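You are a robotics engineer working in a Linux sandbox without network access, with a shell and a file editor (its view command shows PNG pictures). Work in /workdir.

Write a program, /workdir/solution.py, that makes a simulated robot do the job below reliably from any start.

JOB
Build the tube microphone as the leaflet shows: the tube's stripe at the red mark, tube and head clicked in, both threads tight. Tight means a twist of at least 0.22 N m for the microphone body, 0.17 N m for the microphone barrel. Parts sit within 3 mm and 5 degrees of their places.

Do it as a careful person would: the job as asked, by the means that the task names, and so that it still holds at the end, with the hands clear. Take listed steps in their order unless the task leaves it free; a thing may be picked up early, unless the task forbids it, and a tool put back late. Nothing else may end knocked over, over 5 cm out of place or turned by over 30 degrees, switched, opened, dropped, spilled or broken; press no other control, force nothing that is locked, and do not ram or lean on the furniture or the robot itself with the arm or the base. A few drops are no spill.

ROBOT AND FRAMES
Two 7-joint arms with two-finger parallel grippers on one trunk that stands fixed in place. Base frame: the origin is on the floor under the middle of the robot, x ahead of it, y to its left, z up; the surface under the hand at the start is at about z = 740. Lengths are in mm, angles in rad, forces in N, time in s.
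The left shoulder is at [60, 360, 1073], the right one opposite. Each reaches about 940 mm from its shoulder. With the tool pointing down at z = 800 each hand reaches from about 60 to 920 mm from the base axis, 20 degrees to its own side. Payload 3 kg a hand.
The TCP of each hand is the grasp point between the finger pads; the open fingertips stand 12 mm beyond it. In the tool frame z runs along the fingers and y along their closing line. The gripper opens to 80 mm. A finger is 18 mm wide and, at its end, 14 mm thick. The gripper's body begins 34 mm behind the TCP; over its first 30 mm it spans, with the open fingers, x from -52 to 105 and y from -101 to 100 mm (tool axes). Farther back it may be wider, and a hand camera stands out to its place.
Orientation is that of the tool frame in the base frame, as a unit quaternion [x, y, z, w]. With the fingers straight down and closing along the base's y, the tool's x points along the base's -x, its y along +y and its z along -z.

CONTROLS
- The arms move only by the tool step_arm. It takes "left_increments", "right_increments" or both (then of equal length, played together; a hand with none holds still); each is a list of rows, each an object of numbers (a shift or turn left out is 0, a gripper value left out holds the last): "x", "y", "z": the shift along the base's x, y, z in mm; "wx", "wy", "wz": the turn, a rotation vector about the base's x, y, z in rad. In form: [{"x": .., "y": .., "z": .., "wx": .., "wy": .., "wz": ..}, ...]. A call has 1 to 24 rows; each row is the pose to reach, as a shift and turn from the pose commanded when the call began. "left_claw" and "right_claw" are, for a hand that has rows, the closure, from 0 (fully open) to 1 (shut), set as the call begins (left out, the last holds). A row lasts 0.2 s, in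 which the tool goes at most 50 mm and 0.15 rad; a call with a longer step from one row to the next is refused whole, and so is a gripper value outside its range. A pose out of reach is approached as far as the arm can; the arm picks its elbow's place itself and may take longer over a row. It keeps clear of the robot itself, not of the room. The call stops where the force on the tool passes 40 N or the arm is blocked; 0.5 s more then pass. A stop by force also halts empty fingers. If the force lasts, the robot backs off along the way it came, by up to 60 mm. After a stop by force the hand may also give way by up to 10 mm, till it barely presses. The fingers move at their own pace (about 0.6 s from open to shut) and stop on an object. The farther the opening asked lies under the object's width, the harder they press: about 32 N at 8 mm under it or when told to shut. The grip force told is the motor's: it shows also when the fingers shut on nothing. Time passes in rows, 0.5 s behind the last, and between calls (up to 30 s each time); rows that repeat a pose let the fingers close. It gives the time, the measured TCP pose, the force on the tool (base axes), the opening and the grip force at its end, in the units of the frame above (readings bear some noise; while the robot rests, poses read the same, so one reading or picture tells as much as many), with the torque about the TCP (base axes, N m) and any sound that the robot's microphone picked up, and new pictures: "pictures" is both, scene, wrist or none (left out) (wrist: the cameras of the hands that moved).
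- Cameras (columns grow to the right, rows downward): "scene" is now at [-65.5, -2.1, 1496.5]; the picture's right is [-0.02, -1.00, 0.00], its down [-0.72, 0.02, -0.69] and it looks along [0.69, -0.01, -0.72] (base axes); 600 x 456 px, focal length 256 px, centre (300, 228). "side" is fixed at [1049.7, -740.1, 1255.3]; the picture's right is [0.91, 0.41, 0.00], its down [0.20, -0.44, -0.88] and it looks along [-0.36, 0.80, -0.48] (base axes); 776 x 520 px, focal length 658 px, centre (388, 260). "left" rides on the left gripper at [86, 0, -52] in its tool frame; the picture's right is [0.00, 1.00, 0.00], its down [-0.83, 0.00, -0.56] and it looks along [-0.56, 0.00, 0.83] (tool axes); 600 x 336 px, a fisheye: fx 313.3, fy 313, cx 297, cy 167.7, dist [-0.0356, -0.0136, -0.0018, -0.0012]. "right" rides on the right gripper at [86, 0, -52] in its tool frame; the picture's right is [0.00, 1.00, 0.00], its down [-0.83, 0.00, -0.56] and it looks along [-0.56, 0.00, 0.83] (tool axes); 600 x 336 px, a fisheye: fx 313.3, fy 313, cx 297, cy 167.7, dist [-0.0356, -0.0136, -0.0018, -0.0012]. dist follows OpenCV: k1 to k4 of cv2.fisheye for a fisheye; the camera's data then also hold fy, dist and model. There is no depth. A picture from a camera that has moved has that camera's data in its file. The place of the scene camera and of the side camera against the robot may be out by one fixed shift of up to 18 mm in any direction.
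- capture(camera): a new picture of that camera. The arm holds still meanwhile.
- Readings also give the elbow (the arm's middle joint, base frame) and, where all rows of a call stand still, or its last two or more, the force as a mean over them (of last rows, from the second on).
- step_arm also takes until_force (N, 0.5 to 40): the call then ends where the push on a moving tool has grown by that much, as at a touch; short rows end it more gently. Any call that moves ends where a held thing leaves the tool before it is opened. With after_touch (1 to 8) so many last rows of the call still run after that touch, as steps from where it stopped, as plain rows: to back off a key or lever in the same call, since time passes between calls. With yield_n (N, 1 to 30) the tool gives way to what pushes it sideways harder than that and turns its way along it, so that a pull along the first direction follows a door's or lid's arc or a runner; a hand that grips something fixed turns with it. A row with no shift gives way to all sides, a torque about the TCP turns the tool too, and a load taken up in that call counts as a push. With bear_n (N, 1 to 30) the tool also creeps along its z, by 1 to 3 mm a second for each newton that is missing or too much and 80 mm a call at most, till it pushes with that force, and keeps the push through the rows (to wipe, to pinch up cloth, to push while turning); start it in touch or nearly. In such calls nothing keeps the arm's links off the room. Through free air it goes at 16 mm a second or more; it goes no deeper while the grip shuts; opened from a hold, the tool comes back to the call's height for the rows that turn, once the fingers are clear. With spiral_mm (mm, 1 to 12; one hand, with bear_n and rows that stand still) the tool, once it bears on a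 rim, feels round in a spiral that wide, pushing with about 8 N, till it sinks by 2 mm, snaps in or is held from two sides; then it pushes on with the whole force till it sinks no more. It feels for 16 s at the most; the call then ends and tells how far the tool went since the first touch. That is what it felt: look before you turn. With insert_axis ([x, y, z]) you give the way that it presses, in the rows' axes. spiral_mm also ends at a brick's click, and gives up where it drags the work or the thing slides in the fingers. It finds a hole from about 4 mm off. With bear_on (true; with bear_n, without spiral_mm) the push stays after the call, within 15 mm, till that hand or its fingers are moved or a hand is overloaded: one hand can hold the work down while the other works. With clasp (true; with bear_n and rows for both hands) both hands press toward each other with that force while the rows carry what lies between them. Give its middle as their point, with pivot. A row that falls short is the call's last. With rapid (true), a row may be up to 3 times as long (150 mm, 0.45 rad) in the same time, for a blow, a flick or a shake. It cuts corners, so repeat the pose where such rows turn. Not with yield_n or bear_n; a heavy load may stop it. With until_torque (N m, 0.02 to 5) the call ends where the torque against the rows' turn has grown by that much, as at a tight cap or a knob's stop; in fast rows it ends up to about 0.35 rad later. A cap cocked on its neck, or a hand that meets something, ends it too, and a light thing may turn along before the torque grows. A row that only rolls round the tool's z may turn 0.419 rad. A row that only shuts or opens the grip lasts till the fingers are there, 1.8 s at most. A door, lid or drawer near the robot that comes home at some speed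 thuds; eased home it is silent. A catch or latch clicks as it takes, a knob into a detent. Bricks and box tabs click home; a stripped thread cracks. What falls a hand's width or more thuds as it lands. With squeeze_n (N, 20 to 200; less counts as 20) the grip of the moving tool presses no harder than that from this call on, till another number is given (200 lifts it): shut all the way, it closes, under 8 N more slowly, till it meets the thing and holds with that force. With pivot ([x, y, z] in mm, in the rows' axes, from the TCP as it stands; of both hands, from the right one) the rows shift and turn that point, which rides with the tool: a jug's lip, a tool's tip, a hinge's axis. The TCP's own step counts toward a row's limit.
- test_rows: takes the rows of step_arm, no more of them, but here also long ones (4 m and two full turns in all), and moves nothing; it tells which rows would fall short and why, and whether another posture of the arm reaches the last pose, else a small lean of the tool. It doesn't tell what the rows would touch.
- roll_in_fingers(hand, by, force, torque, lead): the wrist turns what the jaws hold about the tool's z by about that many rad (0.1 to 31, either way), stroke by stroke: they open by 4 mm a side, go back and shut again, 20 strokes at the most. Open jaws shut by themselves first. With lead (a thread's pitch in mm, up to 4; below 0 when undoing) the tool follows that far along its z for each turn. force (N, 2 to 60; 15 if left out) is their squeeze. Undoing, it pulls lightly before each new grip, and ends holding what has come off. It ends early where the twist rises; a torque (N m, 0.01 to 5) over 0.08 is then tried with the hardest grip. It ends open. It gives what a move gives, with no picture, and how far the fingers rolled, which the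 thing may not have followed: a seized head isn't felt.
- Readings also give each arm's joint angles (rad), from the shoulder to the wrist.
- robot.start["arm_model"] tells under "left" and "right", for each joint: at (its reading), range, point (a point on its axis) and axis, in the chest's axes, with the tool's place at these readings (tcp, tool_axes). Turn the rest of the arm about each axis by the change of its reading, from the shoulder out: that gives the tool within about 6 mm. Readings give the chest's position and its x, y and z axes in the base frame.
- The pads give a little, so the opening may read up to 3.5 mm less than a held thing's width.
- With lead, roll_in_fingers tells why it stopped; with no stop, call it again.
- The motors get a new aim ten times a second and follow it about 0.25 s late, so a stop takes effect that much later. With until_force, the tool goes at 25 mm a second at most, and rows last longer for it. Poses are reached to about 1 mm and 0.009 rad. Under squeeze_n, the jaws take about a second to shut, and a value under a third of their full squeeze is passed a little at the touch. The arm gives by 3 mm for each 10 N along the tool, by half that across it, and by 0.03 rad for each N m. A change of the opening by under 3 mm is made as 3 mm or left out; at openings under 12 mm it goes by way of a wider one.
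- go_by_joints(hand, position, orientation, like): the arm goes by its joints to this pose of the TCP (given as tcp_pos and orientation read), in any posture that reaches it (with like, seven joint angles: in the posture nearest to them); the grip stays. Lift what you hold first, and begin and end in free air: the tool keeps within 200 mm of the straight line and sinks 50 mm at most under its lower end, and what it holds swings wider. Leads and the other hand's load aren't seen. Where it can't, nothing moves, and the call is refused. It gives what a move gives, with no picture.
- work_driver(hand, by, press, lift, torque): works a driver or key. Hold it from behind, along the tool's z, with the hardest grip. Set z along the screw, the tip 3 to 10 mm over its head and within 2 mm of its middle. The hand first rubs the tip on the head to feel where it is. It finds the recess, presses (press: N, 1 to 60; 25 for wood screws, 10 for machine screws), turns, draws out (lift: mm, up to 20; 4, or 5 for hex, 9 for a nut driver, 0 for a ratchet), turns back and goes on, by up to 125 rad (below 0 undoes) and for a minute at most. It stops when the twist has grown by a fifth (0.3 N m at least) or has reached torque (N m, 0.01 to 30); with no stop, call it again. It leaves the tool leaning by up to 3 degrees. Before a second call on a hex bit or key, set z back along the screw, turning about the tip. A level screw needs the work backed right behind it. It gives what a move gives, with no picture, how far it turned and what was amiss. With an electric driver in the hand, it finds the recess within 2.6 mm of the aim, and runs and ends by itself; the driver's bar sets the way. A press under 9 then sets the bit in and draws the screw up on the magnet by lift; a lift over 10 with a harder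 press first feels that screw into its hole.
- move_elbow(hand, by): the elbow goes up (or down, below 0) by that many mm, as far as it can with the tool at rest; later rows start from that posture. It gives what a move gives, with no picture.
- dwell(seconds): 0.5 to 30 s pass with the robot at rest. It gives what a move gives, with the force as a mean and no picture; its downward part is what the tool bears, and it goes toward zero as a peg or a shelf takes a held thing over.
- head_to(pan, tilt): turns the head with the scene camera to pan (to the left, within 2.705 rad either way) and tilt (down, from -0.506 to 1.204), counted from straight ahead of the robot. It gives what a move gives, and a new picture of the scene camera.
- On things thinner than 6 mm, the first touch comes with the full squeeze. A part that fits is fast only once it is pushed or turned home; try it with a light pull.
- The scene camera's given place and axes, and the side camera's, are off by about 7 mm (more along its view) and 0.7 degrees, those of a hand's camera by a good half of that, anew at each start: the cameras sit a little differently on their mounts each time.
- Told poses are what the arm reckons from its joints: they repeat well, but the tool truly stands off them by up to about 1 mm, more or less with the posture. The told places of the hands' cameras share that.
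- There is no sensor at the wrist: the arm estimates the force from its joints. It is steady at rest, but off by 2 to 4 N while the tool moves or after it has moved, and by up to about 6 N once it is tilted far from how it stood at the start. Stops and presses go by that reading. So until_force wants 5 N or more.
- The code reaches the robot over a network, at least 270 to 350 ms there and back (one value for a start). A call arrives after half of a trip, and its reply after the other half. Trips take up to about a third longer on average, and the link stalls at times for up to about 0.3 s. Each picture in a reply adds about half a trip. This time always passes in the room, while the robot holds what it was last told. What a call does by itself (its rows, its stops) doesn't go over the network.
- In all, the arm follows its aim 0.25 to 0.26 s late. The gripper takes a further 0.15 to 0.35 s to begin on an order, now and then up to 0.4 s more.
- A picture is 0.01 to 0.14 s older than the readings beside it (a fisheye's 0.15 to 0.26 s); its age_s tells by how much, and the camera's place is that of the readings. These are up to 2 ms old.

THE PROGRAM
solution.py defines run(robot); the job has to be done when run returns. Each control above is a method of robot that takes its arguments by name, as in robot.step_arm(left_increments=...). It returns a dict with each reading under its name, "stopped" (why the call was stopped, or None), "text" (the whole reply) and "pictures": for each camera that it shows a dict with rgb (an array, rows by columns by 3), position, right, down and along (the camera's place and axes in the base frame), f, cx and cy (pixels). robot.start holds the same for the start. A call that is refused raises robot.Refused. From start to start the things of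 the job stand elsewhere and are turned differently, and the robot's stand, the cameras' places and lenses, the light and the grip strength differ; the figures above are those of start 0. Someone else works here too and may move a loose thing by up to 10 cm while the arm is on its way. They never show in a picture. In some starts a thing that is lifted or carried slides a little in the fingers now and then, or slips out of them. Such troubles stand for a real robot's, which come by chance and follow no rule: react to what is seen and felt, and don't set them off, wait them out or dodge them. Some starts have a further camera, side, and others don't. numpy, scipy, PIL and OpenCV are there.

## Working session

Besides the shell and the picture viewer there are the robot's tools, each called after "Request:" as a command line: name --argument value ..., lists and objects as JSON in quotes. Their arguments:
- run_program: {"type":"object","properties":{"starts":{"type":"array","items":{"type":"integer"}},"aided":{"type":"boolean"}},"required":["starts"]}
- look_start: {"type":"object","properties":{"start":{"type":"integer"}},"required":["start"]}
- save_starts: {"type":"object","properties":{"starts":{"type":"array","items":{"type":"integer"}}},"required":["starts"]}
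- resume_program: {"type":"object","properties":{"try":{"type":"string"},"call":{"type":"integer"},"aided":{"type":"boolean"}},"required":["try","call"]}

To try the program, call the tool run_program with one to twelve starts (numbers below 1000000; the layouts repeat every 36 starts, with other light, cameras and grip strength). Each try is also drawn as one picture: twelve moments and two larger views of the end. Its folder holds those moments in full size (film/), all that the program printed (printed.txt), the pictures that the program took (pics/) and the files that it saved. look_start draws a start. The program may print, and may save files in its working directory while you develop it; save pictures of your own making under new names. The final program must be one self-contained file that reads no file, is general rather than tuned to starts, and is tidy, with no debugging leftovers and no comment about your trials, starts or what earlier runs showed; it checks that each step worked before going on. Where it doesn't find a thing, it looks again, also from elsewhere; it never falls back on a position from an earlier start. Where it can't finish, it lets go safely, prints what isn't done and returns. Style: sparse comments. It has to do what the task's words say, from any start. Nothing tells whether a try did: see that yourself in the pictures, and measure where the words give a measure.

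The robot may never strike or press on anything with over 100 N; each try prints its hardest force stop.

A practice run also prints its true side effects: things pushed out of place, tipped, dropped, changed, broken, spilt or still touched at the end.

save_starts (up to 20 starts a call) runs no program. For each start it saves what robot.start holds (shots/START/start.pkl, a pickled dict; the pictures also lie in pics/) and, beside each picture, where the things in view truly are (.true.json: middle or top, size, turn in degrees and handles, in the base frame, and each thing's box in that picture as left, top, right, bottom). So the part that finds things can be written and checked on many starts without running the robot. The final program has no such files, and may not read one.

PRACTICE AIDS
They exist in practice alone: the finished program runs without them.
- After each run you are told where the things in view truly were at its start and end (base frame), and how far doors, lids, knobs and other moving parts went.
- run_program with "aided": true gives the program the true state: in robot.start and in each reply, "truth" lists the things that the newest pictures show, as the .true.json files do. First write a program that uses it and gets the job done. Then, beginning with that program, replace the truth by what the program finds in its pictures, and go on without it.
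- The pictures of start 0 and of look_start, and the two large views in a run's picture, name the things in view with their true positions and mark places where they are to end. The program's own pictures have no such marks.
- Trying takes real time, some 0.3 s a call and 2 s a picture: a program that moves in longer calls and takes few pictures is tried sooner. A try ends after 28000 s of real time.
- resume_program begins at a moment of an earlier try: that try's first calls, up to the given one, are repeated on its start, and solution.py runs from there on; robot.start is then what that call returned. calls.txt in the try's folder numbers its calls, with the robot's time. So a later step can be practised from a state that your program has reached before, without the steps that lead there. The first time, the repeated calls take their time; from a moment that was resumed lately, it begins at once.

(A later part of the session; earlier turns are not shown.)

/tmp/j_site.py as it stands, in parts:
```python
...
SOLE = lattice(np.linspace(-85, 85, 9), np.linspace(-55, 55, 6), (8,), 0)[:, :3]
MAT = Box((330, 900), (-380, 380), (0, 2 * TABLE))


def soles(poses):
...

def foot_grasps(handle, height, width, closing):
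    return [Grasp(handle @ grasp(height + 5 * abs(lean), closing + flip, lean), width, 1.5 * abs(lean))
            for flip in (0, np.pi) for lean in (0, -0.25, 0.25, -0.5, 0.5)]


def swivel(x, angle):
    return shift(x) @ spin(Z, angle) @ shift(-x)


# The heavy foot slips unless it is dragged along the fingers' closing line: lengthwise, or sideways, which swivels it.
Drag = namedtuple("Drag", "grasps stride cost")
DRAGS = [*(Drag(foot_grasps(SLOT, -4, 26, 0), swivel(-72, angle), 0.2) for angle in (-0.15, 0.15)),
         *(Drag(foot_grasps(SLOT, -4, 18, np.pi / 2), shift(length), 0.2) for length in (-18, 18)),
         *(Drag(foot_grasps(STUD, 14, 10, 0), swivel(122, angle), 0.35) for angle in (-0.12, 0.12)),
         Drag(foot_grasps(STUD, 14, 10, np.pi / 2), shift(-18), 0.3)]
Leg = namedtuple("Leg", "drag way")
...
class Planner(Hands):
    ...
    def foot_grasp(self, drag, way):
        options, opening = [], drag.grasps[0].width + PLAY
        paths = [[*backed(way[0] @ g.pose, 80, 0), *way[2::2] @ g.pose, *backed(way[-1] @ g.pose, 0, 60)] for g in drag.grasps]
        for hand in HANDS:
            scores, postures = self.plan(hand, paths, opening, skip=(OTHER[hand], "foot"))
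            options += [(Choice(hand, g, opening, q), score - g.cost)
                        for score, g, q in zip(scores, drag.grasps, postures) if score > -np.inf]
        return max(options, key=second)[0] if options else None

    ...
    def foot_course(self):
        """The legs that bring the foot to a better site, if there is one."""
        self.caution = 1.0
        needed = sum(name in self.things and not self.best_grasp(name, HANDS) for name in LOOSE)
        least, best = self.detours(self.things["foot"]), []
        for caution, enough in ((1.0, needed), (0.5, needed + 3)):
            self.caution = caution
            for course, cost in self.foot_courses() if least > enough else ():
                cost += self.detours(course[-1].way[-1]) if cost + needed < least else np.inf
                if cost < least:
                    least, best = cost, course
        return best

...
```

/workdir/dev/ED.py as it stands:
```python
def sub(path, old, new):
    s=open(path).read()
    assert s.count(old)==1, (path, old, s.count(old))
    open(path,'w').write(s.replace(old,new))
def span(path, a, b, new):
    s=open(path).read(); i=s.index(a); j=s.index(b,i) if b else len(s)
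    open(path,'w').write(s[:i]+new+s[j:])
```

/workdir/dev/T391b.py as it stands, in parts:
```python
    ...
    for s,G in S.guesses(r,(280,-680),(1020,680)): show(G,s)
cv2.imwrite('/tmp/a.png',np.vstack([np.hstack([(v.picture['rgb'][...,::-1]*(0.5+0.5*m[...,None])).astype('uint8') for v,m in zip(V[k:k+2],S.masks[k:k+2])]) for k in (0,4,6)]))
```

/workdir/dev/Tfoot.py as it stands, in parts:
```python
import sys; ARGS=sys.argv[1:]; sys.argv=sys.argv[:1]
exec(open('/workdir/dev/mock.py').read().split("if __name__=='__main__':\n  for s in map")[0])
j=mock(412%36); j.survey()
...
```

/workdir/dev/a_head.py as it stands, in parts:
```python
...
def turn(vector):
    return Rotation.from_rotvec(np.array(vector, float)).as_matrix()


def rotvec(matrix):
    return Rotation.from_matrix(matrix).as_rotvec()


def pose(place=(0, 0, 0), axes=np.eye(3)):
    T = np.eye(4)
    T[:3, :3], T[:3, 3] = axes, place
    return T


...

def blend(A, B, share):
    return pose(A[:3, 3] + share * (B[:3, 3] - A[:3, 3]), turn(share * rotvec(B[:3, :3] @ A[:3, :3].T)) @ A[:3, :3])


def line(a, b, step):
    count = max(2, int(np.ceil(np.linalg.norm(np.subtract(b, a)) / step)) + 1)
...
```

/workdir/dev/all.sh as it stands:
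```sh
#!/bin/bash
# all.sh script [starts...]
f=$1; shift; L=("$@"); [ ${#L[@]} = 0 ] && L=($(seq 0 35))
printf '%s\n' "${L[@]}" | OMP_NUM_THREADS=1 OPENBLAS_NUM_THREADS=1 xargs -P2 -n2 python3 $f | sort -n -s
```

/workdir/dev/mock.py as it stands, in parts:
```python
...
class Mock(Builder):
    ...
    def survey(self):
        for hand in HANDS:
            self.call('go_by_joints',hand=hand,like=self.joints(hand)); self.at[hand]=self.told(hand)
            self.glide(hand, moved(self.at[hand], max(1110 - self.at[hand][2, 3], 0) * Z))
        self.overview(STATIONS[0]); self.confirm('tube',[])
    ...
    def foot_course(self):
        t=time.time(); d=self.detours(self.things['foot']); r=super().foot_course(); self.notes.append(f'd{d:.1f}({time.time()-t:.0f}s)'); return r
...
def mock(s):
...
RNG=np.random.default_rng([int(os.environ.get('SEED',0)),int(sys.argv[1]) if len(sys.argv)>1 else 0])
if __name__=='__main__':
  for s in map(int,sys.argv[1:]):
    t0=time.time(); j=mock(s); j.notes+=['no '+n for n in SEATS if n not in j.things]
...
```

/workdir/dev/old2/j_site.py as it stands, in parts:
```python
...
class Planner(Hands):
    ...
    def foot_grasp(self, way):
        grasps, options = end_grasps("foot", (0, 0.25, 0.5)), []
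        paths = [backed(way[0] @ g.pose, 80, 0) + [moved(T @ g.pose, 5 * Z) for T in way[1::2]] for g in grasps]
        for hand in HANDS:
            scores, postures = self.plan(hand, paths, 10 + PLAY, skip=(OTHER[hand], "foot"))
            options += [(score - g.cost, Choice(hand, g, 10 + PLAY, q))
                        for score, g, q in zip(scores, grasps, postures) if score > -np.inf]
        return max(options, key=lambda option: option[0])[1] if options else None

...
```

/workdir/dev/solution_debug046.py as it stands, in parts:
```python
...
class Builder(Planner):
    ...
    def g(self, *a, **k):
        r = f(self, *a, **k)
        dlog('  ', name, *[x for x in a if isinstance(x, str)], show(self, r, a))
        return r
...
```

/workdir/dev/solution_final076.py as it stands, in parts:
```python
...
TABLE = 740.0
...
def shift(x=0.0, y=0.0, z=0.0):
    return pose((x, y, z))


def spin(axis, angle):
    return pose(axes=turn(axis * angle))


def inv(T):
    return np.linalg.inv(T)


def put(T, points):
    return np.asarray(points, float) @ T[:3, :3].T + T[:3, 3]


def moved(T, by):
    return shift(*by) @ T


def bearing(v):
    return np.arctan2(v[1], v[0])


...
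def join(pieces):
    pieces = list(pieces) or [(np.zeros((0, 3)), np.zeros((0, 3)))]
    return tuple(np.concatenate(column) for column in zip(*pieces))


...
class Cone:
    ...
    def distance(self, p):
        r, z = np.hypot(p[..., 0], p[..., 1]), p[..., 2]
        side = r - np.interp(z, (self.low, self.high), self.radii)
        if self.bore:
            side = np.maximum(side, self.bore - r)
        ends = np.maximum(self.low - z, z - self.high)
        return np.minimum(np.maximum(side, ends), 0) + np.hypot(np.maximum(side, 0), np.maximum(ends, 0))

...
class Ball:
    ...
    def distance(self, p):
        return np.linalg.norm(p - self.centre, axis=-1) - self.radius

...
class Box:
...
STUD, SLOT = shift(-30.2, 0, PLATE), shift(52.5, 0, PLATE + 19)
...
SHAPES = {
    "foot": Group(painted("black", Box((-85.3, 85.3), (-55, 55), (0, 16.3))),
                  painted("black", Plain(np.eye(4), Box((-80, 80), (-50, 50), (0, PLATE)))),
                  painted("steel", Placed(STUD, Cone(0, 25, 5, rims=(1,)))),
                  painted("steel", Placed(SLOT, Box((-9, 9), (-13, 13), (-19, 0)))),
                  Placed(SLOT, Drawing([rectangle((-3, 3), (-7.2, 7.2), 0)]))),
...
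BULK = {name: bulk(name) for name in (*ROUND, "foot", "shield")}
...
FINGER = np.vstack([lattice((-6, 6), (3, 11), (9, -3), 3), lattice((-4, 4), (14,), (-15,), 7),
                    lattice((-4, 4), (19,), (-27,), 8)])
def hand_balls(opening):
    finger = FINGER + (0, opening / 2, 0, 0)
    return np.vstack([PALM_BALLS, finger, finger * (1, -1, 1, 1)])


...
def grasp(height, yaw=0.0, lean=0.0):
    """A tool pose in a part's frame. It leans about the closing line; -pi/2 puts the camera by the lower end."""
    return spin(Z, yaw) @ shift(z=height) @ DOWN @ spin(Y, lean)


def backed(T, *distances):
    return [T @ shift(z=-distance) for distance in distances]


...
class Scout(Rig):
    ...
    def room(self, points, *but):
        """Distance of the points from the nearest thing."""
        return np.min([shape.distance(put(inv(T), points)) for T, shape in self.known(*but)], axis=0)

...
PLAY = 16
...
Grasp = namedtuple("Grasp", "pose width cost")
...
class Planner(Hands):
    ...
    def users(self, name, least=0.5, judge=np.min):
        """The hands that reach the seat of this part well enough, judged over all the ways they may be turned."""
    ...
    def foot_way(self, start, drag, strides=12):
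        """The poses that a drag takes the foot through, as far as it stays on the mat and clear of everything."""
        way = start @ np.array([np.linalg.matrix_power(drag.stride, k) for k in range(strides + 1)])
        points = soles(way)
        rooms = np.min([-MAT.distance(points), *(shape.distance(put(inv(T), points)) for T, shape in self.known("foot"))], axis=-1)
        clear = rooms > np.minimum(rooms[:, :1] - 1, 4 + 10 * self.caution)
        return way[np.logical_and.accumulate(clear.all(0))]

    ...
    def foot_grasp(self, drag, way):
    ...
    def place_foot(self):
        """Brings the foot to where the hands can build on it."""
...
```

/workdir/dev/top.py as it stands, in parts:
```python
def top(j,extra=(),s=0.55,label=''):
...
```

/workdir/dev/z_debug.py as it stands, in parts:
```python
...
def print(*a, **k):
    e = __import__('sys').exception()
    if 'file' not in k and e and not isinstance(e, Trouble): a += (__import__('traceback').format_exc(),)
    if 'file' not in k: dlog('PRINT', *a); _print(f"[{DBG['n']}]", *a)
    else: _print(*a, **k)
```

```bash
cd /workdir/dev; cat d_parts.py; d=$(ls -d ../runs/*start412* | tail -1); echo $d; ls $d; cat $d/printed.txt; head -50 $d/calls.txt
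```

```text
# ---------------------------------------------------------------- the parts
# Each has z along its axis as built.

PLATE = 19
STUD, SLOT = shift(-30.2, 0, PLATE), shift(52.5, 0, PLATE + 19)
BOARD = shift(y=-96) @ spin(X, -np.pi / 6)
MARK_TOP = 48.5
PIN_HOLES = [(8.75 * np.cos(a), 8.75 * np.sin(a), 48, 1.5) for a in (np.arange(8) + 0.5) * np.pi / 4]
SHAPES = {
    "foot": Group(painted("black", Box((-85.3, 85.3), (-55, 55), (0, 16.3))),
                  painted("black", Plain(np.eye(4), Box((-80, 80), (-50, 50), (0, PLATE)))),
                  painted("steel", Placed(STUD, Cone(0, 25, 5, rims=(1,)))),
                  painted("steel", Placed(SLOT, Box((-9, 9), (-13, 13), (-19, 0)))),
                  Placed(SLOT, Drawing([rectangle((-3, 3), (-7.2, 7.2), 0)]))),
    "washer": Group(painted("black", Cone(0, 14, 21.5)), Drawing(circles=[(0, 0, 14, 5.5)])),
    "body": Group(painted("white", Plain(np.eye(4), Cone(0, 6, 25))), Cone(0, 26.6, 26.3),
                  painted("brass", Cone(26.6, 32.3, 22.4, rims=(0,))), painted("white", Cone(32.3, 48, 19.8)),
                  Drawing([rectangle((11.4, 20), (-1.4, 1.4), MARK_TOP)], [*PIN_HOLES, (0, 0, 0, 5)])),
    "tube": Group(Cone(-14, 0, 3.6, rims=(0,)), painted("brown", Cone(0, 16, 16.4)),
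                  Cone(16, 44, 13.4, rims=(), clear=True), painted("steel", Plain(np.eye(4), Cone(16, 46, 10))),
                  Plain(np.eye(4), Ball(44, 14)), Dome(46, 10.9)),
    "ring": Group(painted("red", Cone(0, 12, 19.5, bore=13.5))),
    "barrel": Group(Cone(0, 4, 26.2, bore=22.5, rims=(0,)), painted("white", Cone(4, 82, 26.2)),
                    Cone(82, 86, 26.2, rims=(1,)), painted("white", Cone(86, 94.5, 26.2, 23.5, rims=())),
                    Cone(94.5, 99, 23.5, 13, rims=()), Cone(99, 104, 12.1), Drawing(circles=[(0, 0, 104, 6.3)])),
    "head": Group(painted("steel", Ball(0, 24.6)), Cone(-5.2, 5.2, 25), painted("steel", Cone(-36.4, -21, 11.6)),
                  painted("brass", Cone(-46.4, -36.4, 5.9, rims=(0,)))),
    "shield": Group(painted("black", Placed(shift(z=180) @ spin(Y, np.pi / 2),
                                            Group(Cone(-4.9, 4.9, 40, bore=35), Cone(-1, 1, 35, rims=())))),
                    painted("black", Box((-6.3, 6.3), (-6.3, 6.3), (85, 123))), Cone(19.5, 140, 3.6, rims=()),
                    Box((-9, 9), (-11.2, 11.2), (18, 19.5)), Plain(np.eye(4), Box((-2, 2), (-6, 6), (0, 18)))),
    "rack": Group(painted("wood", Box((-85, 85), (-25, 25), (0, 20))), Box((-106, 106), (-11, 11), (0, 2)),
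                  Drawing(circles=[(0, 0, 20, 6)])),
    "leaflet": Group(painted("white", Placed(BOARD, Box((-210, 210), (0, 4), (0, 304)))),
                     Plain(shift(y=97) @ spin(X, 0.155), Box((-210, 210), (-8, 0), (0, 266)))),
}
FITTINGS, STEM = Group(*SHAPES["foot"].solids[2:]), Group(*SHAPES["shield"].solids[1:])
EASEL = Group(Drawing([[(x, y, z) for x in (-213, 213) for y, z in ((-98, 0), (56, 266), (100, 0))]]))  # the leaflet's corners
EXTENT = {"foot": 105, "washer": 26, "body": 56, "tube": 62, "ring": 24, "barrel": 110, "head": 52, "shield": 225,
          "rack": 108, "leaflet": 340}
ROUND = ("washer", "body", "tube", "ring", "barrel", "head")
MIDDLE = {"tube": 8, "barrel": 44, "body": 24, "shield": 180}
# Rise, roll and tilt where a part lies unevenly.
WOBBLE = {"head": (0.7, 1e-4, 0.25), "body": (1, 1e-4, 0.05), "shield": (3, 0.1, 0.04)}
SLACK = {"leaflet": 10, "shield": 12}


def lying(height, degrees):
    return shift(z=height) @ spin(Y, np.radians(degrees))


UPRIGHT = np.eye(4)
ENDS = np.array([UPRIGHT, spin(Z, np.pi)])
# The ways a thing can rest on the table, the usual one first.
RESTS = {"leaflet": [UPRIGHT], "rack": [UPRIGHT], "foot": [UPRIGHT], "tube": [lying(18, 96)],
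         "washer": [UPRIGHT, lying(21.5, 90)], "ring": [UPRIGHT, lying(19.5, 90)], "barrel": [lying(26, 90), UPRIGHT],
         "body": [UPRIGHT, lying(26, 90), lying(33.2, 110), lying(48, 180)],
         "head": [lying(25, tilt) for tilt in (90, 66, 125, 160)], "shield": [lying(6, 91) @ shift(z=-180)]}


def bulk(name):
    """Small balls that line a part."""
    span = np.arange(-220, 221, 10)
    points = np.stack(np.meshgrid(span, span, span + 5), -1).reshape(-1, 3)
    points = points[abs(SHAPES[name].distance(points) + 3) < 5]
    return np.c_[points, np.full(len(points), 5)]


BULK = {name: bulk(name) for name in (*ROUND, "foot", "shield")}
../runs/076_start412
calls.txt
film
film.png
pics
printed.txt
solution.py
Trouble with the foot: the foot isn't where it was.
Trouble with the washer: the foot is out of reach.
Trouble with the washer: the foot is out of reach.
Trouble with the washer: the foot is out of reach.
Trouble with the washer: the foot is out of reach.
Trouble with the washer: the foot is out of reach.
Trouble with the washer: the foot is out of reach.
Trouble with the washer: the foot is out of reach.
Trouble with the washer: the foot is out of reach.
Stopped: the washer couldn't be put in place.
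Not fitted: washer, body, tube, ring, barrel, head, shield.
1 1.9 s step_arm
2 3.2 s step_arm
3 5.4 s go_by_joints
4 7.1 s go_by_joints
5 7.4 s capture
6 9.4 s go_by_joints
7 11.5 s go_by_joints
8 11.8 s capture
9 15.3 s go_by_joints
10 18.5 s go_by_joints
11 18.8 s capture
12 21.8 s go_by_joints
13 22.1 s capture
14 25.9 s go_by_joints
15 27.8 s go_by_joints
16 29.9 s go_by_joints
17 30.3 s capture
18 33.0 s go_by_joints
19 33.3 s capture
20 36.8 s go_by_joints
21 40.0 s go_by_joints
22 40.4 s capture
23 42.7 s go_by_joints
24 43.0 s capture
25 75.8 s go_by_joints
26 78.5 s go_by_joints
27 81.5 s go_by_joints
28 83.7 s go_by_joints
29 84.0 s capture
30 104.1 s go_by_joints
31 106.1 s go_by_joints
32 108.0 s step_arm
33 111.3 s go_by_joints
34 114.4 s go_by_joints
35 114.7 s capture
36 117.1 s step_arm
37 118.4 s step_arm
38 118.7 s capture
39 122.2 s step_arm
40 124.8 s go_by_joints
41 127.0 s go_by_joints
42 130.3 s go_by_joints
43 130.6 s capture
44 132.8 s go_by_joints
45 134.9 s go_by_joints
46 135.2 s capture
47 138.5 s go_by_joints
48 141.6 s go_by_joints
49 141.9 s capture
50 144.5 s go_by_joints
```

```bash
cd /workdir/dev; cat off.py | head -60; nproc; cat > Tfoot2.py <<'EOF'
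import sys; ARGS=sys.argv[1:]; sys.argv=sys.argv[:1]
exec(open('/workdir/dev/mock.py').read().split("if __name__=='__main__':\n  for s in map")[0])
for s in map(int,ARGS):
    for a in (0,45,-45,90,-90):
        j=mock(s); j.survey(); F=j.things['foot']
        for d in (100,85,70):
            T=moved(F,(d*np.cos(np.radians(a)),d*np.sin(np.radians(a)),0)); P=put(T,BULK['foot'][:,:3])
            if j.room(P,'foot').min()>12 and P[:,0].max()<985: break
        else: continue
        j.things['foot']=T; t=time.time()
        try: j.place_foot()
        except Trouble as e: j.notes.append(f'!!{e}')
        j.caution=1
        ok=bool(j.users('washer') or j.users('washer',0,np.max)), bool(j.users('shield') or j.users('shield',0,np.max))
        print(f'{s:2d}',a,d,T[:2,3].round(),round(np.degrees(bearing(T[:,0]))),'OK' if all(ok) else f'BAD{ok}',round(time.time()-t),' | '.join(j.notes),flush=True)
EOF
time ./all.sh Tfoot2.py > /tmp/foot_base.txt; grep -c OK /tmp/foot_base.txt; grep BAD /tmp/foot_base.txt
```

```text
exec(open('/workdir/dev/dv.py').read())
import time
class R:
    Refused=Exception
def world(s):
    r=R(); r.start=start(s); j=Hands(r); t=truth(s)
    for n in('foot','washer','ring','leaflet','body'):
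        if NAMES[n] in t: j.things[n]=tpose(t[NAMES[n]])
    j.things['shield']=tpose(t[NAMES['shield']])@shift(z=2); j.things['rack']=j.things['shield']@shift(-62,0,-2)@spin(Z,np.pi)
    for n,mid,dy in(('tube',22,-61),('barrel',52,180),('head',-11,180)):
        k=t[NAMES[n]]; h=pickle.load(open('/workdir/dev/headings.pkl','rb')).get((s,n),d2r(k['yaw']+dy))
        j.things[n]=lie(*k['centre'],h,d2r(k['tilt']))@shift(z=-mid)
    return j
if __name__=='__main__':
  for s in range(int(sys.argv[1]),36,2):
    j=world(s); out=[]; t0=time.time()
    for n in('foot','washer','body','tube','ring','barrel','head','shield'):
        c=j.choose(n,side_grasps(n) if n in SIDE_GRIP else end_grasps(n))
        if not c and n in ROUND:
            c=j.choose(n,any_grasps(n,j.things[n])); k='fetch'
            if not c: c=j.choose(n,any_grasps(n,j.things[n]),8); k='TIGHT'
            out.append(f"{n} {k} w{c.grasp.width} {c.grasp.cost:.2f}" if c else n+' NONE')
        elif not c: out.append(n+' NONE')
        elif n=='shield' and c.grasp.cost>0: out.append(f"{n} {c.grasp.cost:.2f}")
        if n!='foot': del j.things[n]
    if out: print(s,round(time.time()-t0),' | '.join(out),flush=True)
2
Still running in the background as job /tmp/bash_jobs.1000/c13ce11a744a (pid 27435).
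```

```bash
wc -l /tmp/foot_base.txt; grep -c OK /tmp/foot_base.txt; grep BAD /tmp/foot_base.txt; echo; grep OK /tmp/foot_base.txt | cut -c1-150 | head -150
```

```text
137 /tmp/foot_base.txt
120
 4 0 70 [886. 110.] -10 BAD(False, False) 1 d23.0(1s)
 4 45 100 [887. 181.] -10 BAD(False, False) 1 d23.0(1s)
 4 -45 100 [887.  39.] -10 BAD(False, False) 1 d23.0(1s)
 9 0 100 [868.   1.] -86 BAD(False, False) 1 d23.0(1s)
15 0 85 [921. 240.] -99 BAD(False, False) 1 d23.0(1s)
15 45 100 [907. 311.] -99 BAD(False, False) 1 d23.0(1s)
15 -45 100 [907. 169.] -99 BAD(False, False) 1 d23.0(1s)
15 -90 100 [836. 140.] -99 BAD(False, False) 1 d23.0(1s)
16 0 100 [ 889. -120.] 15 BAD(False, False) 1 d23.0(1s)
16 45 100 [860. -49.] 15 BAD(False, False) 1 d23.0(1s)
24 0 100 [ 892. -191.] 19 BAD(False, False) 1 d23.0(1s)
30 0 100 [842.  53.] -28 BAD(False, False) 1 d23.0(1s)
32 0 70 [892. 116.] -20 BAD(False, False) 1 d23.0(1s)
32 45 100 [893. 187.] -20 BAD(False, False) 1 d23.0(1s)
32 -45 100 [893.  45.] -20 BAD(False, False) 1 d23.0(1s)
35 0 100 [ 871. -119.] 102 BAD(False, False) 1 d23.0(1s)
35 45 100 [842. -48.] 102 BAD(False, False) 1 d23.0(1s)

 0 0 100 [875.  28.] -165 OK 6 d23.0(3s) | Bs+12 | d1.0(2s)
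 0 45 100 [846.  99.] -165 OK 10 d23.0(7s) | Bs+9 | d1.0(3s)
 0 -45 100 [846. -43.] -165 OK 7 d23.0(4s) | Bt-2 | Bs+8 | d1.0(2s)
 0 90 85 [775. 113.] -165 OK 15 d22.1(12s) | Bt+2 | Bs+5 | d1.0(2s)
 0 -90 100 [775. -72.] -165 OK 8 d23.0(5s) | St+8 | d1.0(2s)
 1 0 100 [853.   7.] -158 OK 17 d23.0(5s) | Bs+7 | St-4 | d0.0(9s) | Bt-4 | Bs+4 | d0.0(2s)
 1 45 100 [824.  78.] -158 OK 15 d23.0(4s) | Bs+4 | St-8 | d0.0(8s) | Bs+7 | d0.0(2s)
 1 -45 100 [824. -64.] -158 OK 6 d23.0(3s) | Bt-4 | Bs+8 | d0.0(2s)
 1 -90 85 [753. -78.] -158 OK 6 d21.9(4s) | Bt-5 | Bs+5 | d0.0(2s)
 2 90 100 [572.  -7.] 92 OK 2 d0.0(2s)
 2 -90 100 [ 572. -207.] 92 OK 10 d2.0(8s) | Bs+3 | d0.0(2s)
 3 45 70 [ 901. -213.] 180 OK 16 d23.0(4s) | Bs+8 | Bt+5 | d2.0(9s) | Bt-7 | Bs+10 | d0.0(2s)
 3 -45 70 [ 901. -311.] 180 OK 6 d23.0(2s) | Bs+7 | d2.0(4s)
 3 90 100 [ 852. -162.] 180 OK 14 d23.0(4s) | Bs+6 | d2.0(7s) | Bt-1 | Bs+8 | d0.0(2s)
 3 -90 100 [ 852. -362.] 180 OK 31 d23.0(15s) | Bs+3 | d2.0(16s)
 4 -90 100 [816.  10.] -10 OK 11 d23.0(2s) | Ss-2 | Bt+6 | d20.3(7s) | St+1 | Bs-3 | d0.0(2s)
 5 0 100 [ 603. -127.] 58 OK 2 d1.0(2s)
 5 45 100 [574. -56.] 58 OK 2 d1.0(2s)
 5 90 100 [503. -27.] 58 OK 2 d1.0(2s)
 5 -90 85 [ 503. -212.] 58 OK 12 d2.0(10s) | Bs+5 | d0.0(2s)
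 6 0 100 [746. 101.] 89 OK 9 d20.2(6s) | Bt+8 | d0.0(2s)
 6 45 100 [717. 172.] 89 OK 10 d1.0(8s) | Bt+9 | d0.0(2s)
 6 -45 85 [706.  41.] 89 OK 10 d1.0(7s) | Bt+2 | d0.0(2s)
 6 90 100 [646. 201.] 89 OK 13 d1.0(10s) | Bs-7 | d0.0(3s)
 7 0 100 [754. -41.] -5 OK 10 d20.0(8s) | Bs-5 | d0.0(2s)
 7 45 100 [725.  30.] -5 OK 10 d20.0(7s) | Bs-2 | d0.0(2s)
 7 -45 100 [ 725. -112.] -5 OK 9 d2.0(7s) | Bt+6 | d0.0(2s)
 7 90 100 [654.  59.] -5 OK 2 d0.0(2s)
 8 0 100 [ 608. -121.] 147 OK 2 d0.0(2s)
 8 45 100 [579. -50.] 147 OK 2 d0.0(2s)
 8 90 100 [508. -21.] 147 OK 2 d0.0(2s)
 9 -45 100 [839. -70.] -86 OK 11 d23.0(2s) | Bs-5 | St+4 | d21.8(7s) | Bt-11 | d0.0(2s)
10 45 100 [749.  71.] 128 OK 10 d3.0(8s) | St-5 | d0.0(2s)
10 -45 100 [749. -71.] 128 OK 8 d20.8(6s) | Bs+4 | d0.0(2s)
10 -90 100 [ 678. -100.] 128 OK 10 d1.0(8s) | Bs+5 | d0.0(2s)
11 0 100 [661.  23.] 16 OK 2 d0.0(2s)
11 45 100 [632.  94.] 16 OK 2 d0.0(2s)
11 -45 100 [632. -48.] 16 OK 2 d0.0(2s)
11 90 100 [561. 123.] 16 OK 2 d0.0(2s)
11 -90 100 [561. -77.] 16 OK 2 d0.0(2s)
12 90 100 [409. -55.] 91 OK 2 d1.0(2s)
12 -90 100 [ 409. -255.] 91 OK 3 d1.0(3s)
13 45 100 [705. 104.] 131 OK 12 d20.0(10s) | Bs+3 | Bt+2 | d0.0(2s)
13 90 100 [634. 133.] 131 OK 2 d0.0(2s)
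13 -90 100 [634. -67.] 131 OK 2 d0.0(2s)
14 0 100 [856. 131.] -129 OK 6 d23.0(4s) | Bt-4 | Bs+4 | d0.0(1s)
14 45 100 [827. 202.] -129 OK 6 d22.9(4s) | Bs+2 | d0.0(1s)
14 -45 100 [827.  60.] -129 OK 7 d23.0(5s) | Bt-5 | Bs+3 | d0.0(1s)
14 90 100 [756. 231.] -129 OK 1 d0.0(1s)
14 -90 100 [756.  31.] -129 OK 9 d21.9(7s) | Bt-10 | d0.0(1s)
15 90 100 [836. 340.] -99 OK 24 d22.0(10s) | Bs+6 | d4.0(14s)
16 -45 100 [ 860. -191.] 15 OK 27 d22.4(7s) | Bt+11 | Bs+3 | d3.0(19s)
16 90 85 [789. -35.] 15 OK 35 d21.4(25s) | Ss-4 | Bt+2 | d3.0(6s) | St+1 | Bt+1 | d1.0(2s)
16 -90 100 [ 789. -220.] 15 OK 59 d20.0(26s) | Bs-2 | d4.0(16s) | Bs-11 | Bt+4 | d3.0(16s)
17 0 85 [728. -24.] -119 OK 2 d0.0(2s)
17 45 100 [714.  47.] -119 OK 11 d1.0(9s) | Bs+3 | d0.0(2s)
17 -45 100 [714. -95.] -119 OK 6 d3.0(4s) | Bt-1 | St+1 | d0.0(2s)
18 0 100 [823.  25.] -8 OK 7 d23.0(5s) | Ss-4 | Bt-4 | d0.0(2s)
18 45 100 [794.  96.] -8 OK 9 d20.5(7s) | Ss-4 | Bt-5 | d0.0(2s)
18 -45 100 [794. -46.] -8 OK 5 d21.6(3s) | Ss-4 | d0.0(2s)
18 90 100 [723. 125.] -8 OK 9 d2.0(7s) | Bt-7 | d0.0(2s)
18 -90 100 [723. -75.] -8 OK 2 d0.0(2s)
19 0 100 [834.  15.] -19 OK 8 d23.0(5s) | Ss-7 | d1.0(2s)
19 45 100 [805.  86.] -19 OK 12 d21.2(9s) | Ss-8 | d1.0(2s)
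19 -45 70 [783. -34.] -19 OK 10 d21.6(7s) | Bt+9 | d1.0(3s)
19 90 100 [734. 115.] -19 OK 15 d2.0(13s) | Bs-4 | d1.0(2s)
19 -90 70 [734. -55.] -19 OK 12 d3.0(9s) | Bt+6 | d1.0(3s)
20 0 70 [884.  91.] 131 OK 28 d23.0(3s) | Bs+3 | St-6 | d2.0(21s) | Bs-8 | St-4 | d0.0(2s)
20 45 100 [885. 162.] 131 OK 7 d23.0(2s) | Bt+4 | Bs+5 | d2.0(4s)
20 -45 100 [885.  20.] 131 OK 5 d23.0(3s) | Bt+6 | Bs+10 | d0.0(2s)
20 90 70 [814. 161.] 131 OK 24 d23.0(4s) | St-4 | d2.0(7s) | Bs-8 | Bt+5 | d1.0(10s) | Bt+6 | Bs+7 | d0.0(1s)
20 -90 100 [814.  -9.] 131 OK 8 d23.0(6s) | Bt+2 | St-10 | d0.0(1s)
21 0 100 [863. -55.] -52 OK 16 d23.0(2s) | Ss-4 | St+7 | d20.0(12s) | Bt+6 | Bs-5 | d1.0(1s)
21 45 100 [834.  16.] -52 OK 11 d23.0(9s) | St+4 | Bt-12 | d1.0(2s)
21 -45 100 [ 834. -126.] -52 OK 7 d22.9(5s) | Bt-12 | d1.0(1s)
21 -90 100 [ 763. -155.] -52 OK 12 d2.0(10s) | Bt+5 | Bt+12 | d1.0(1s)
22 45 85 [573.  66.] -130 OK 2 d2.0(2s)
22 -45 100 [584. -65.] -130 OK 15 d5.0(12s) | Bt-2 | d1.0(2s)
22 90 100 [513. 106.] -130 OK 2 d2.0(2s)
22 -90 100 [513. -94.] -130 OK 2 d2.0(2s)
23 0 100 [846. -52.] -152 OK 5 d23.0(3s) | Bt-2 | Bs+7 | d0.0(1s)
23 45 100 [817.  19.] -152 OK 5 d23.0(4s) | Bs+6 | d0.0(1s)
23 -45 100 [ 817. -123.] -152 OK 7 d23.0(5s) | Bt-4 | Bs+4 | d0.0(1s)
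24 -45 70 [ 841. -240.] 19 OK 61 d21.1(17s) | Bt+8 | d2.0(27s) | Bt+8 | Bs+3 | d1.0(17s)
25 45 85 [552. 105.] -94 OK 1 d1.0(1s)
25 -45 100 [563. -26.] -94 OK 1 d1.0(1s)
25 90 100 [492. 145.] -94 OK 1 d1.0(1s)
25 -90 100 [492. -55.] -94 OK 1 d1.0(1s)
26 0 100 [869. 127.] 130 OK 23 d23.0(9s) | Bs+7 | d2.0(13s)
26 45 100 [840. 198.] 130 OK 27 d23.0(12s) | Bs+4 | d2.0(14s)
26 -45 100 [840.  56.] 130 OK 12 d23.0(10s) | Bs+8 | St-6 | d1.0(1s)
26 90 100 [769. 227.] 130 OK 15 d2.0(15s)
26 -90 100 [769.  27.] 130 OK 26 d23.0(11s) | Bs+3 | d2.0(13s) | Bt-5 | St-7 | d1.0(1s)
27 0 100 [519.  81.] -84 OK 2 d0.0(2s)
27 45 100 [490. 152.] -84 OK 2 d0.0(2s)
27 -45 100 [490.  10.] -84 OK 2 d0.0(2s)
27 90 85 [419. 166.] -84 OK 2 d0.0(2s)
27 -90 100 [419. -19.] -84 OK 2 d0.0(2s)
28 45 100 [713.   4.] 154 OK 1 d0.0(1s)
28 -90 100 [ 642. -167.] 154 OK 10 d2.0(9s) | St+8 | d0.0(1s)
29 90 100 [688.  -4.] 179 OK 3 d20.4(1s) | Bt+1 | Bs+1 | d0.0(2s)
29 -90 85 [ 688. -189.] 179 OK 7 d20.0(4s) | Bs+7 | Bt-1 | d0.0(2s)
30 45 100 [813. 124.] -28 OK 9 d21.0(8s) | Bt-10 | Bs+3 | d2.0(1s)
30 -45 100 [813. -18.] -28 OK 7 d23.0(5s) | Ss-6 | Bt+4 | d2.0(1s)
30 90 100 [742. 153.] -28 OK 24 d3.0(22s) | St+8 | Bs-2 | d2.0(1s)
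30 -90 100 [742. -47.] -28 OK 7 d20.0(5s) | Bt+8 | d2.0(1s)
31 0 70 [642.  37.] -87 OK 1 d0.0(1s)
31 45 70 [621.  86.] -87 OK 2 d1.0(2s)
31 -45 100 [643. -34.] -87 OK 1 d0.0(1s)
31 -90 100 [572. -63.] -87 OK 1 d0.0(1s)
32 -90 100 [822.  16.] -20 OK 7 d23.0(4s) | Ss-2 | Bt+8 | d3.0(2s)
33 -90 100 [590. -63.] 172 OK 8 d1.0(7s) | Bt-3 | d0.0(1s)
34 0 100 [ 792. -119.] -18 OK 5 d20.3(3s) | Bs-5 | d1.0(1s)
34 45 100 [763. -48.] -18 OK 8 d20.3(6s) | Bs-2 | d1.0(1s)
34 -45 100 [ 763. -190.] -18 OK 12 d2.0(10s) | Bs-5 | d1.0(2s)
34 90 100 [692. -19.] -18 OK 1 d1.0(1s)
34 -90 85 [ 692. -204.] -18 OK 13 d2.0(10s) | Bt+9 | d1.0(2s)
35 -45 100 [ 842. -190.] 102 OK 16 d23.0(2s) | Bs+11 | Bt+6 | d1.0(12s) | Bt+3 | Bs+6 | d0.0(1s)
35 90 100 [771. -19.] 102 OK 8 d22.1(7s) | St-4 | d0.0(1s)
35 -90 100 [ 771. -219.] 102 OK 10 d2.0(8s) | Bt+4 | Bs+9 | d0.0(1s)
```

```bash
cd /workdir/dev; cat ED.py; python3 - <<'EOF'
from ED import *
sub('a_head.py','''def blend(A, B, share):
    return pose(A[:3, 3] + share * (B[:3, 3] - A[:3, 3]), turn(share * rotvec(B[:3, :3] @ A[:3, :3].T)) @ A[:3, :3])


''','')
EOF
grep -n "blend" *.py | head; cat main_w.py; cat main.py; cat resume.sh
```

```text
def sub(path, old, new):
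    s=open(path).read()
    assert s.count(old)==1, (path, old, s.count(old))
    open(path,'w').write(s.replace(old,new))
def span(path, a, b, new):
    s=open(path).read(); i=s.index(a); j=s.index(b,i) if b else len(s)
    open(path,'w').write(s[:i]+new+s[j:])
solution_debug046.py:91:def blend(A, B, share):
solution_final047.py:91:def blend(A, B, share):
solution_final060.py:91:def blend(A, B, share):
solution_final064.py:91:def blend(A, B, share):
solution_final067.py:91:def blend(A, B, share):
solution_final076.py:92:def blend(A, B, share):
def run(robot):
    job = restore(robot, Builder, BLOB); DBG['n'] = 53
    try:
        job.at = {h: job.told(h) for h in HANDS}; job.things.pop('washer')
        job.persist('washer', lambda: job.add('washer'), 3); job.withdraw()
    finally: dump()
_run = run
def run(robot):
    try: _run(robot)
    finally: dump()
#!/bin/bash
# usage: resume.sh main.py checkpoint.pkl
cd /workdir; dev/build.sh $1; echo "BLOB='$(base64 -w0 $2)'" >> solution.py
```

```bash
cd /workdir/dev; python3 - <<'EOF'
from ED import *
span('j_site.py','def foot_grasps(','def swivel','''def foot_grasps(handle, height, width, closing):
    return [Grasp(handle @ grasp(height + 5 * abs(lean), closing + flip, lean), width, 1.5 * abs(lean))
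            for flip in (0, np.pi) for lean in (0, -0.25, 0.25, -0.5, 0.5)]


def far_grasps(upright):
    """Slanted forms of an upright grasp, for a foot that stands far out. Only the stud is tall enough to be taken askew."""
    slants = [(lean, 0) for lean in (-0.75, 0.75)]
    slants += [(lean, roll) for lean in (0, -0.4, 0.4) for roll in (-0.35, 0.35) if upright.width < 12]
    grasps = [Grasp(upright.pose @ shift(z=6 * abs(roll) / 0.35 - 5 * abs(lean) - 25 * abs(roll)) @ spin(Z, flip) @ spin(Y, lean) @ spin(X, roll) @ shift(z=-6 * abs(roll) / 0.35),
                    upright.width + 12 * abs(roll), 3 + abs(lean) + 2 * abs(roll)) for flip in (0, np.pi) for lean, roll in slants]
    return grasps


''')
sub('j_site.py','''        options, opening = [], drag.grasps[0].width + PLAY
        paths = [[*backed(way[0] @ g.pose, 80, 0), *way[2::2] @ g.pose, *backed(way[-1] @ g.pose, 0, 60)] for g in drag.grasps]''',
'''        options, opening = [], drag.grasps[0].width + PLAY
        grasps = drag.grasps + (far_grasps(drag.grasps[0]) if self.caution < 0.5 else [])
        paths = [[*backed(way[0] @ g.pose, 80, 0), *way[2::2] @ g.pose, *backed(way[-1] @ g.pose, 0, 60)] for g in grasps]''')
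sub('j_site.py','zip(scores, drag.grasps, postures)','zip(scores, grasps, postures)')
sub('j_site.py','((1.0, needed), (0.5, needed + 3))','((1.0, needed), (0.5, needed + 3), (0.4, 19))')
EOF
cat dv.py | head -30
cat > Tfoot3.py <<'EOF'
import sys; ARGS=sys.argv[1:]; sys.argv=sys.argv[:1]
exec(open('/workdir/dev/mock.py').read().split("if __name__=='__main__':\n  for s in map")[0])
for k,d in enumerate(DRAGS):
    b=hand_balls(d.grasps[0].width+PLAY)
    print(k,[(round(float((SHAPES['foot'].distance(put(g.pose,b[:,:3]))-b[:,3]).min()),1)) for g in d.grasps[:5]+far_grasps(d.grasps[0])])
EOF
python3 Tfoot3.py
```

```text
import sys,glob,pickle,json,os
sys.path.insert(0,'/workdir/dev')
from mont import *
from truth import truth,start
for _f in sorted(glob.glob('/workdir/dev/[a-y]_*.py')): exec(compile(open(_f).read(),_f,'exec'))
np.set_printoptions(precision=2,suppress=True,linewidth=170)
def draw(v,things,s=3,box=None,gamma=0.6,others=()):
    im=(255*(v.picture['rgb'][...,::-1]/255)**gamma).astype('uint8')
    uvs=[v.project(put(T,visible_outline(v,sh,T,others)[0])) for T,sh in things]
    if box is None: x0,y0,x1,y1=0,0,*v.size
    elif isinstance(box,int):
        c=v.project(things[0][0][:3,3]) if not len(uvs[0]) else (uvs[0].min(0)+uvs[0].max(0))/2
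        x0=int(np.clip(c[0]-box/2,0,v.size[0]-box)); y0=int(np.clip(c[1]-box/2,0,v.size[1]-box)); x1,y1=x0+box,y0+box
    else: x0,y0,x1,y1=box
    im=cv2.resize(im[y0:y1,x0:x1],None,fx=s,fy=s,interpolation=cv2.INTER_CUBIC)
    for uv in uvs:
        for u in uv: cv2.circle(im,tuple(int(k) for k in ((u-(x0,y0)+.5)*s-.5)*16),12,(0,255,255),-1,cv2.LINE_AA,4)
    return im
from scipy.optimize import minimize
d2r=np.radians
def survey_views(start_no):
    f=sorted(glob.glob(f'/workdir/runs/*start{start_no}/survey.pkl'))[-1]
    V={'left':[],'right':[],'scene':[]}
    for h,p,o in pickle.load(open(f,'rb')):
        v=View(p); v.hand=h
        if h!='scene': v.tool=v.told@inv(CAMERA); v.blockers=[(v.tool,hand_solid(o))]; v.opening=o
        V[h].append(v)
    return V
def tpose(t,dyaw=0): return shift(t['centre'][0],t['centre'][1],740)@spin(Z,d2r(t['yaw']+dyaw))
def edge_score(shape,T,views,w=0.6):
0 [3.0, 3.0, 3.0, 0.4, 3.7, -18.6, 5.1, 5.1, 5.1]
1 [3.0, 3.0, 3.0, 0.4, 3.7, -18.6, 5.1, 5.1, 5.1]
2 [3.0, 3.0, 3.0, 3.7, 3.7, 5.1, 5.1, 5.1, 5.1]
3 [3.0, 3.0, 3.0, 3.7, 3.7, 5.1, 5.1, 5.1, 5.1]
4 [2.0, 2.0, 2.0, 2.7, 2.7, 4.1, 4.1, 2.7, 2.7, 3.2, 3.2, 3.2, 3.2, -16.9, 4.1, 2.7, 2.7, 3.2, 3.2, 3.2, 3.2]
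5 [2.0, 2.0, 2.0, 2.7, 2.7, 4.1, 4.1, 2.7, 2.7, 3.2, 3.2, 3.2, 3.2, -16.9, 4.1, 2.7, 2.7, 3.2, 3.2, 3.2, 3.2]
6 [2.0, 2.0, 2.0, 2.7, 2.7, 4.1, 4.1, 2.7, 2.7, 3.2, 3.2, 3.2, 3.2, 4.1, 4.1, 2.7, 2.7, 3.2, 3.2, 3.2, 3.2]
```

```bash
cd /workdir/dev; python3 - <<'EOF'
from ED import *
span('j_site.py','def foot_grasps(','def swivel','''def foot_grasps(handle, height, width, closing):
    """Grasps at a handle, the most slanted for a foot far out. Only the stud is tall enough for a rolled one."""
    slants = [(lean, 0) for lean in (0, -0.25, 0.25, -0.5, 0.5, -0.75, 0.75)]
    slants += [(lean, roll) for lean in (0, -0.4, 0.4) for roll in (-0.35, 0.35) if handle is STUD]
    grasps = [Grasp(handle @ grasp(height + 5 * abs(lean) + 25 * abs(roll), closing + flip, lean) @ shift(y=6 * roll) @ spin(X, roll),
                    width + 12 * abs(roll), 1.5 * abs(lean) + LAST_RESORT * (abs(lean) + 2 * abs(roll) > 0.6))
              for flip in (0, np.pi) for lean, roll in slants]
    balls = hand_balls(width + PLAY)
    return [g for g in grasps if (SHAPES["foot"].distance(put(g.pose, balls[:, :3])) > balls[:, 3]).all()]


''')
sub('j_site.py','''MAT = Box((330, 900), (-380, 380), (0, 2 * TABLE))
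''','''MAT = Box((330, 900), (-380, 380), (0, 2 * TABLE))
LAST_RESORT = 3
''')
sub('j_site.py','''drag.grasps + (far_grasps(drag.grasps[0]) if self.caution < 0.5 else [])''','''[g for g in drag.grasps if g.cost < LAST_RESORT or self.caution < 0.5]''')
EOF
cat > Tfoot3.py <<'EOF'
import sys; ARGS=sys.argv[1:]; sys.argv=sys.argv[:1]
exec(open('/workdir/dev/mock.py').read().split("if __name__=='__main__':\n  for s in map")[0])
for k,d in enumerate(DRAGS):
    b=hand_balls(d.grasps[0].width+PLAY)
    print(k,[(round(float((SHAPES['foot'].distance(put(g.pose,b[:,:3]))-b[:,3]).min()),1)) for g in d.grasps])
for g in DRAGS[6].grasps[7:9]:
    b=hand_balls(g.width); dist=SHAPES['foot'].distance(put(g.pose,b[:,:3]))-b[:,3]; n=len(FINGER)
    print((inv(STUD)@g.pose)[:3,2:].T, dist[-2*n:-n].min(),dist[-n:].min())
EOF
python3 Tfoot3.py; time ./all.sh Tfoot2.py 4 9 15 16 24 30 32 35 > /tmp/foot_new.txt; cat /tmp/foot_new.txt
```

```text
0 [3.0, 3.0, 3.0, 0.4, 3.7, 5.1, 3.0, 3.0, 3.0, 3.7, 3.7, 5.1, 5.1]
1 [3.0, 3.0, 3.0, 0.4, 3.7, 5.1, 3.0, 3.0, 3.0, 3.7, 3.7, 5.1, 5.1]
2 [3.0, 3.0, 3.0, 3.7, 3.7, 5.1, 5.1, 3.0, 3.0, 3.0, 3.7, 3.7, 5.1, 5.1]
3 [3.0, 3.0, 3.0, 3.7, 3.7, 5.1, 5.1, 3.0, 3.0, 3.0, 3.7, 3.7, 5.1, 5.1]
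4 [2.0, 2.0, 2.0, 2.7, 2.7, 4.1, 4.1, 3.1, 3.1, 4.0, 4.0, 4.0, 4.0, 2.0, 2.0, 2.0, 2.7, 4.1, 3.1, 3.1, 4.0, 4.0, 4.0, 4.0]
5 [2.0, 2.0, 2.0, 2.7, 2.7, 4.1, 4.1, 3.1, 3.1, 4.0, 4.0, 4.0, 4.0, 2.0, 2.0, 2.0, 2.7, 4.1, 3.1, 3.1, 4.0, 4.0, 4.0, 4.0]
6 [2.0, 2.0, 2.0, 2.7, 2.7, 4.1, 4.1, 3.1, 3.1, 4.0, 4.0, 4.0, 4.0, 2.0, 2.0, 2.0, 2.7, 2.7, 4.1, 4.1, 3.1, 3.1, 4.0, 4.0, 4.0, 4.0]
[[-0.34  0.   -0.94]
 [ 2.1  -0.   22.75]] 2.500964258135558 2.405620248917751
[[ 0.34  0.   -0.94]
 [-2.1   0.   22.75]] 2.405620248917751 2.50096425813556
 4 0 70 [886. 110.] -10 OK 9 d23.0(4s) | Ss-7 | Bt+3 | d3.0(5s)
 4 45 100 [887. 181.] -10 BAD(False, False) 1 d23.0(1s)
 4 -45 100 [887.  39.] -10 OK 25 d23.0(1s) | Ss-5 | d21.5(10s) | Ss-1 | Bt+6 | d3.0(11s) | St+2 | Bs-4 | d0.0(2s)
 4 -90 100 [816.  10.] -10 OK 10 d23.0(2s) | Ss-2 | Bt+6 | d20.3(5s) | St+1 | Bs-3 | d0.0(1s)
 9 0 100 [868.   1.] -86 OK 6 d23.0(5s) | St+6 | Bs-6 | d0.0(1s)
 9 -45 100 [839. -70.] -86 OK 9 d23.0(3s) | Bs-5 | St+9 | d1.0(4s) | Bt+9 | d0.0(1s)
15 0 85 [921. 240.] -99 BAD(False, False) 1 d23.0(1s)
15 45 100 [907. 311.] -99 OK 12 d23.0(6s) | St+10 | d4.0(6s)
15 -45 100 [907. 169.] -99 BAD(False, False) 1 d23.0(1s)
15 90 100 [836. 340.] -99 OK 20 d22.0(8s) | Bs+6 | d4.0(12s)
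15 -90 100 [836. 140.] -99 OK 12 d23.0(6s) | Bs+2 | St+9 | d1.0(4s) | Bt-1 | d1.0(1s)
16 0 100 [ 889. -120.] 15 OK 19 d23.0(6s) | Ss-3 | Bt+12 | d3.0(13s)
16 45 100 [860. -49.] 15 OK 9 d23.0(4s) | Ss-5 | Bt+6 | d3.0(2s) | Bt-1 | St-1 | d1.0(2s)
16 -45 100 [ 860. -191.] 15 OK 20 d22.4(6s) | Bt+11 | Bs+3 | d3.0(14s)
16 90 85 [789. -35.] 15 OK 28 d21.4(21s) | Ss-4 | Bt+2 | d3.0(5s) | St+1 | Bt+1 | d1.0(2s)
16 -90 100 [ 789. -220.] 15 OK 51 d20.0(23s) | Bs-2 | d4.0(14s) | Bs-11 | Bt+4 | d3.0(14s)
24 0 100 [ 892. -191.] 19 OK 37 d23.0(13s) | Ss-8 | d2.0(24s)
24 -45 70 [ 841. -240.] 19 OK 65 d21.1(16s) | Bt+8 | d2.0(30s) | Bt+8 | Bs+3 | d1.0(19s)
30 0 100 [842.  53.] -28 OK 15 d23.0(13s) | Ss-4 | Bt-9 | d2.0(2s)
30 45 100 [813. 124.] -28 OK 10 d21.0(8s) | Bt-10 | Bs+3 | d2.0(2s)
30 -45 100 [813. -18.] -28 OK 8 d23.0(6s) | Ss-6 | Bt+4 | d2.0(2s)
30 90 100 [742. 153.] -28 OK 27 d3.0(25s) | St+8 | Bs-2 | d2.0(2s)
30 -90 100 [742. -47.] -28 OK 8 d20.0(6s) | Bt+8 | d2.0(2s)
32 0 70 [892. 116.] -20 OK 6 d23.0(3s) | Ss-4 | Bt-9 | d3.0(2s)
32 45 100 [893. 187.] -20 BAD(True, False) 6 d23.0(2s) | Ss-2 | d22.2(3s) | Bt+6 | St-2 | d20.8(1s) | Bt+3 | d20.2(1s)
32 -45 100 [893.  45.] -20 OK 8 d23.0(6s) | Ss-9 | d3.0(2s)
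32 -90 100 [822.  16.] -20 OK 7 d23.0(4s) | Ss-2 | Bt+8 | d3.0(3s)
35 0 100 [ 871. -119.] 102 OK 29 d23.0(18s) | St-10 | Bs-8 | d0.0(9s) | Bs-1 | d0.0(2s)
35 45 100 [842. -48.] 102 OK 21 d23.0(12s) | St-6 | Bt+3 | d0.0(7s) | Bs+1 | d0.0(2s)
35 -45 100 [ 842. -190.] 102 OK 18 d23.0(3s) | Bs+11 | Bt+6 | d1.0(13s) | Bt+3 | Bs+6 | d0.0(2s)
35 90 100 [771. -19.] 102 OK 9 d22.1(8s) | St-4 | d0.0(2s)
35 -90 100 [ 771. -219.] 102 OK 11 d2.0(9s) | Bt+4 | Bs+9 | d0.0(2s)
real	5m4.057s
user	9m0.628s
sys	0m2.857s
```

```bash
cd /workdir/dev; cat > Tfoot.py <<'EOF'
import sys; ARGS=sys.argv[1:]; sys.argv=sys.argv[:1]
exec(open('/workdir/dev/mock.py').read().split("if __name__=='__main__':\n  for s in map")[0])
ims=[]
for s,x,y,a in ((4,887,181,-10),(15,921,240,-99),(15,907,169,-99),(32,893,187,-20),(16,873,-147,13)):
    j=mock(s); j.survey()
    j.things['foot']=shift(x,y,TABLE)@spin(Z,np.radians(a)); j.caution=0.4
    print(s,x,y,a,[(len(way)-1,[n for n in range(1,len(way)) if j.foot_grasp(d,way[:n+1])][-1:]) for d in DRAGS for way in [j.foot_way(j.things['foot'],d)]])
    ims.append(top(j,(),0.4,f'{s}'))
t=time.time(); print([([d is drag for d in DRAGS].index(True),len(way)-1,way[-1][:2,3]) for drag,way in j.foot_course()],time.time()-t)
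cv2.imwrite('/tmp/a.png',np.vstack([np.hstack(ims[:3]),np.hstack(ims[3:]+ims[:1])]))
EOF
python3 Tfoot.py
```

```text
4 887 181 -10 [(0, []), (2, []), (1, []), (0, []), (0, []), (3, [3]), (1, [1])]
15 921 240 -99 [(12, []), (1, []), (0, []), (8, [5]), (0, []), (12, []), (0, [])]
15 907 169 -99 [(12, []), (1, []), (0, []), (4, [2]), (0, []), (12, []), (0, [])]
32 893 187 -20 [(12, []), (12, []), (2, []), (0, []), (0, []), (5, [5]), (2, [2])]
16 873 -147 13 [(12, [2]), (12, [2]), (7, []), (0, []), (3, [3]), (0, []), (7, [7])]
[(6, 2, array([ 837.92, -155.1 ])), (1, 12, array([ 736.06, -106.65]))] 5.39853310585022
```

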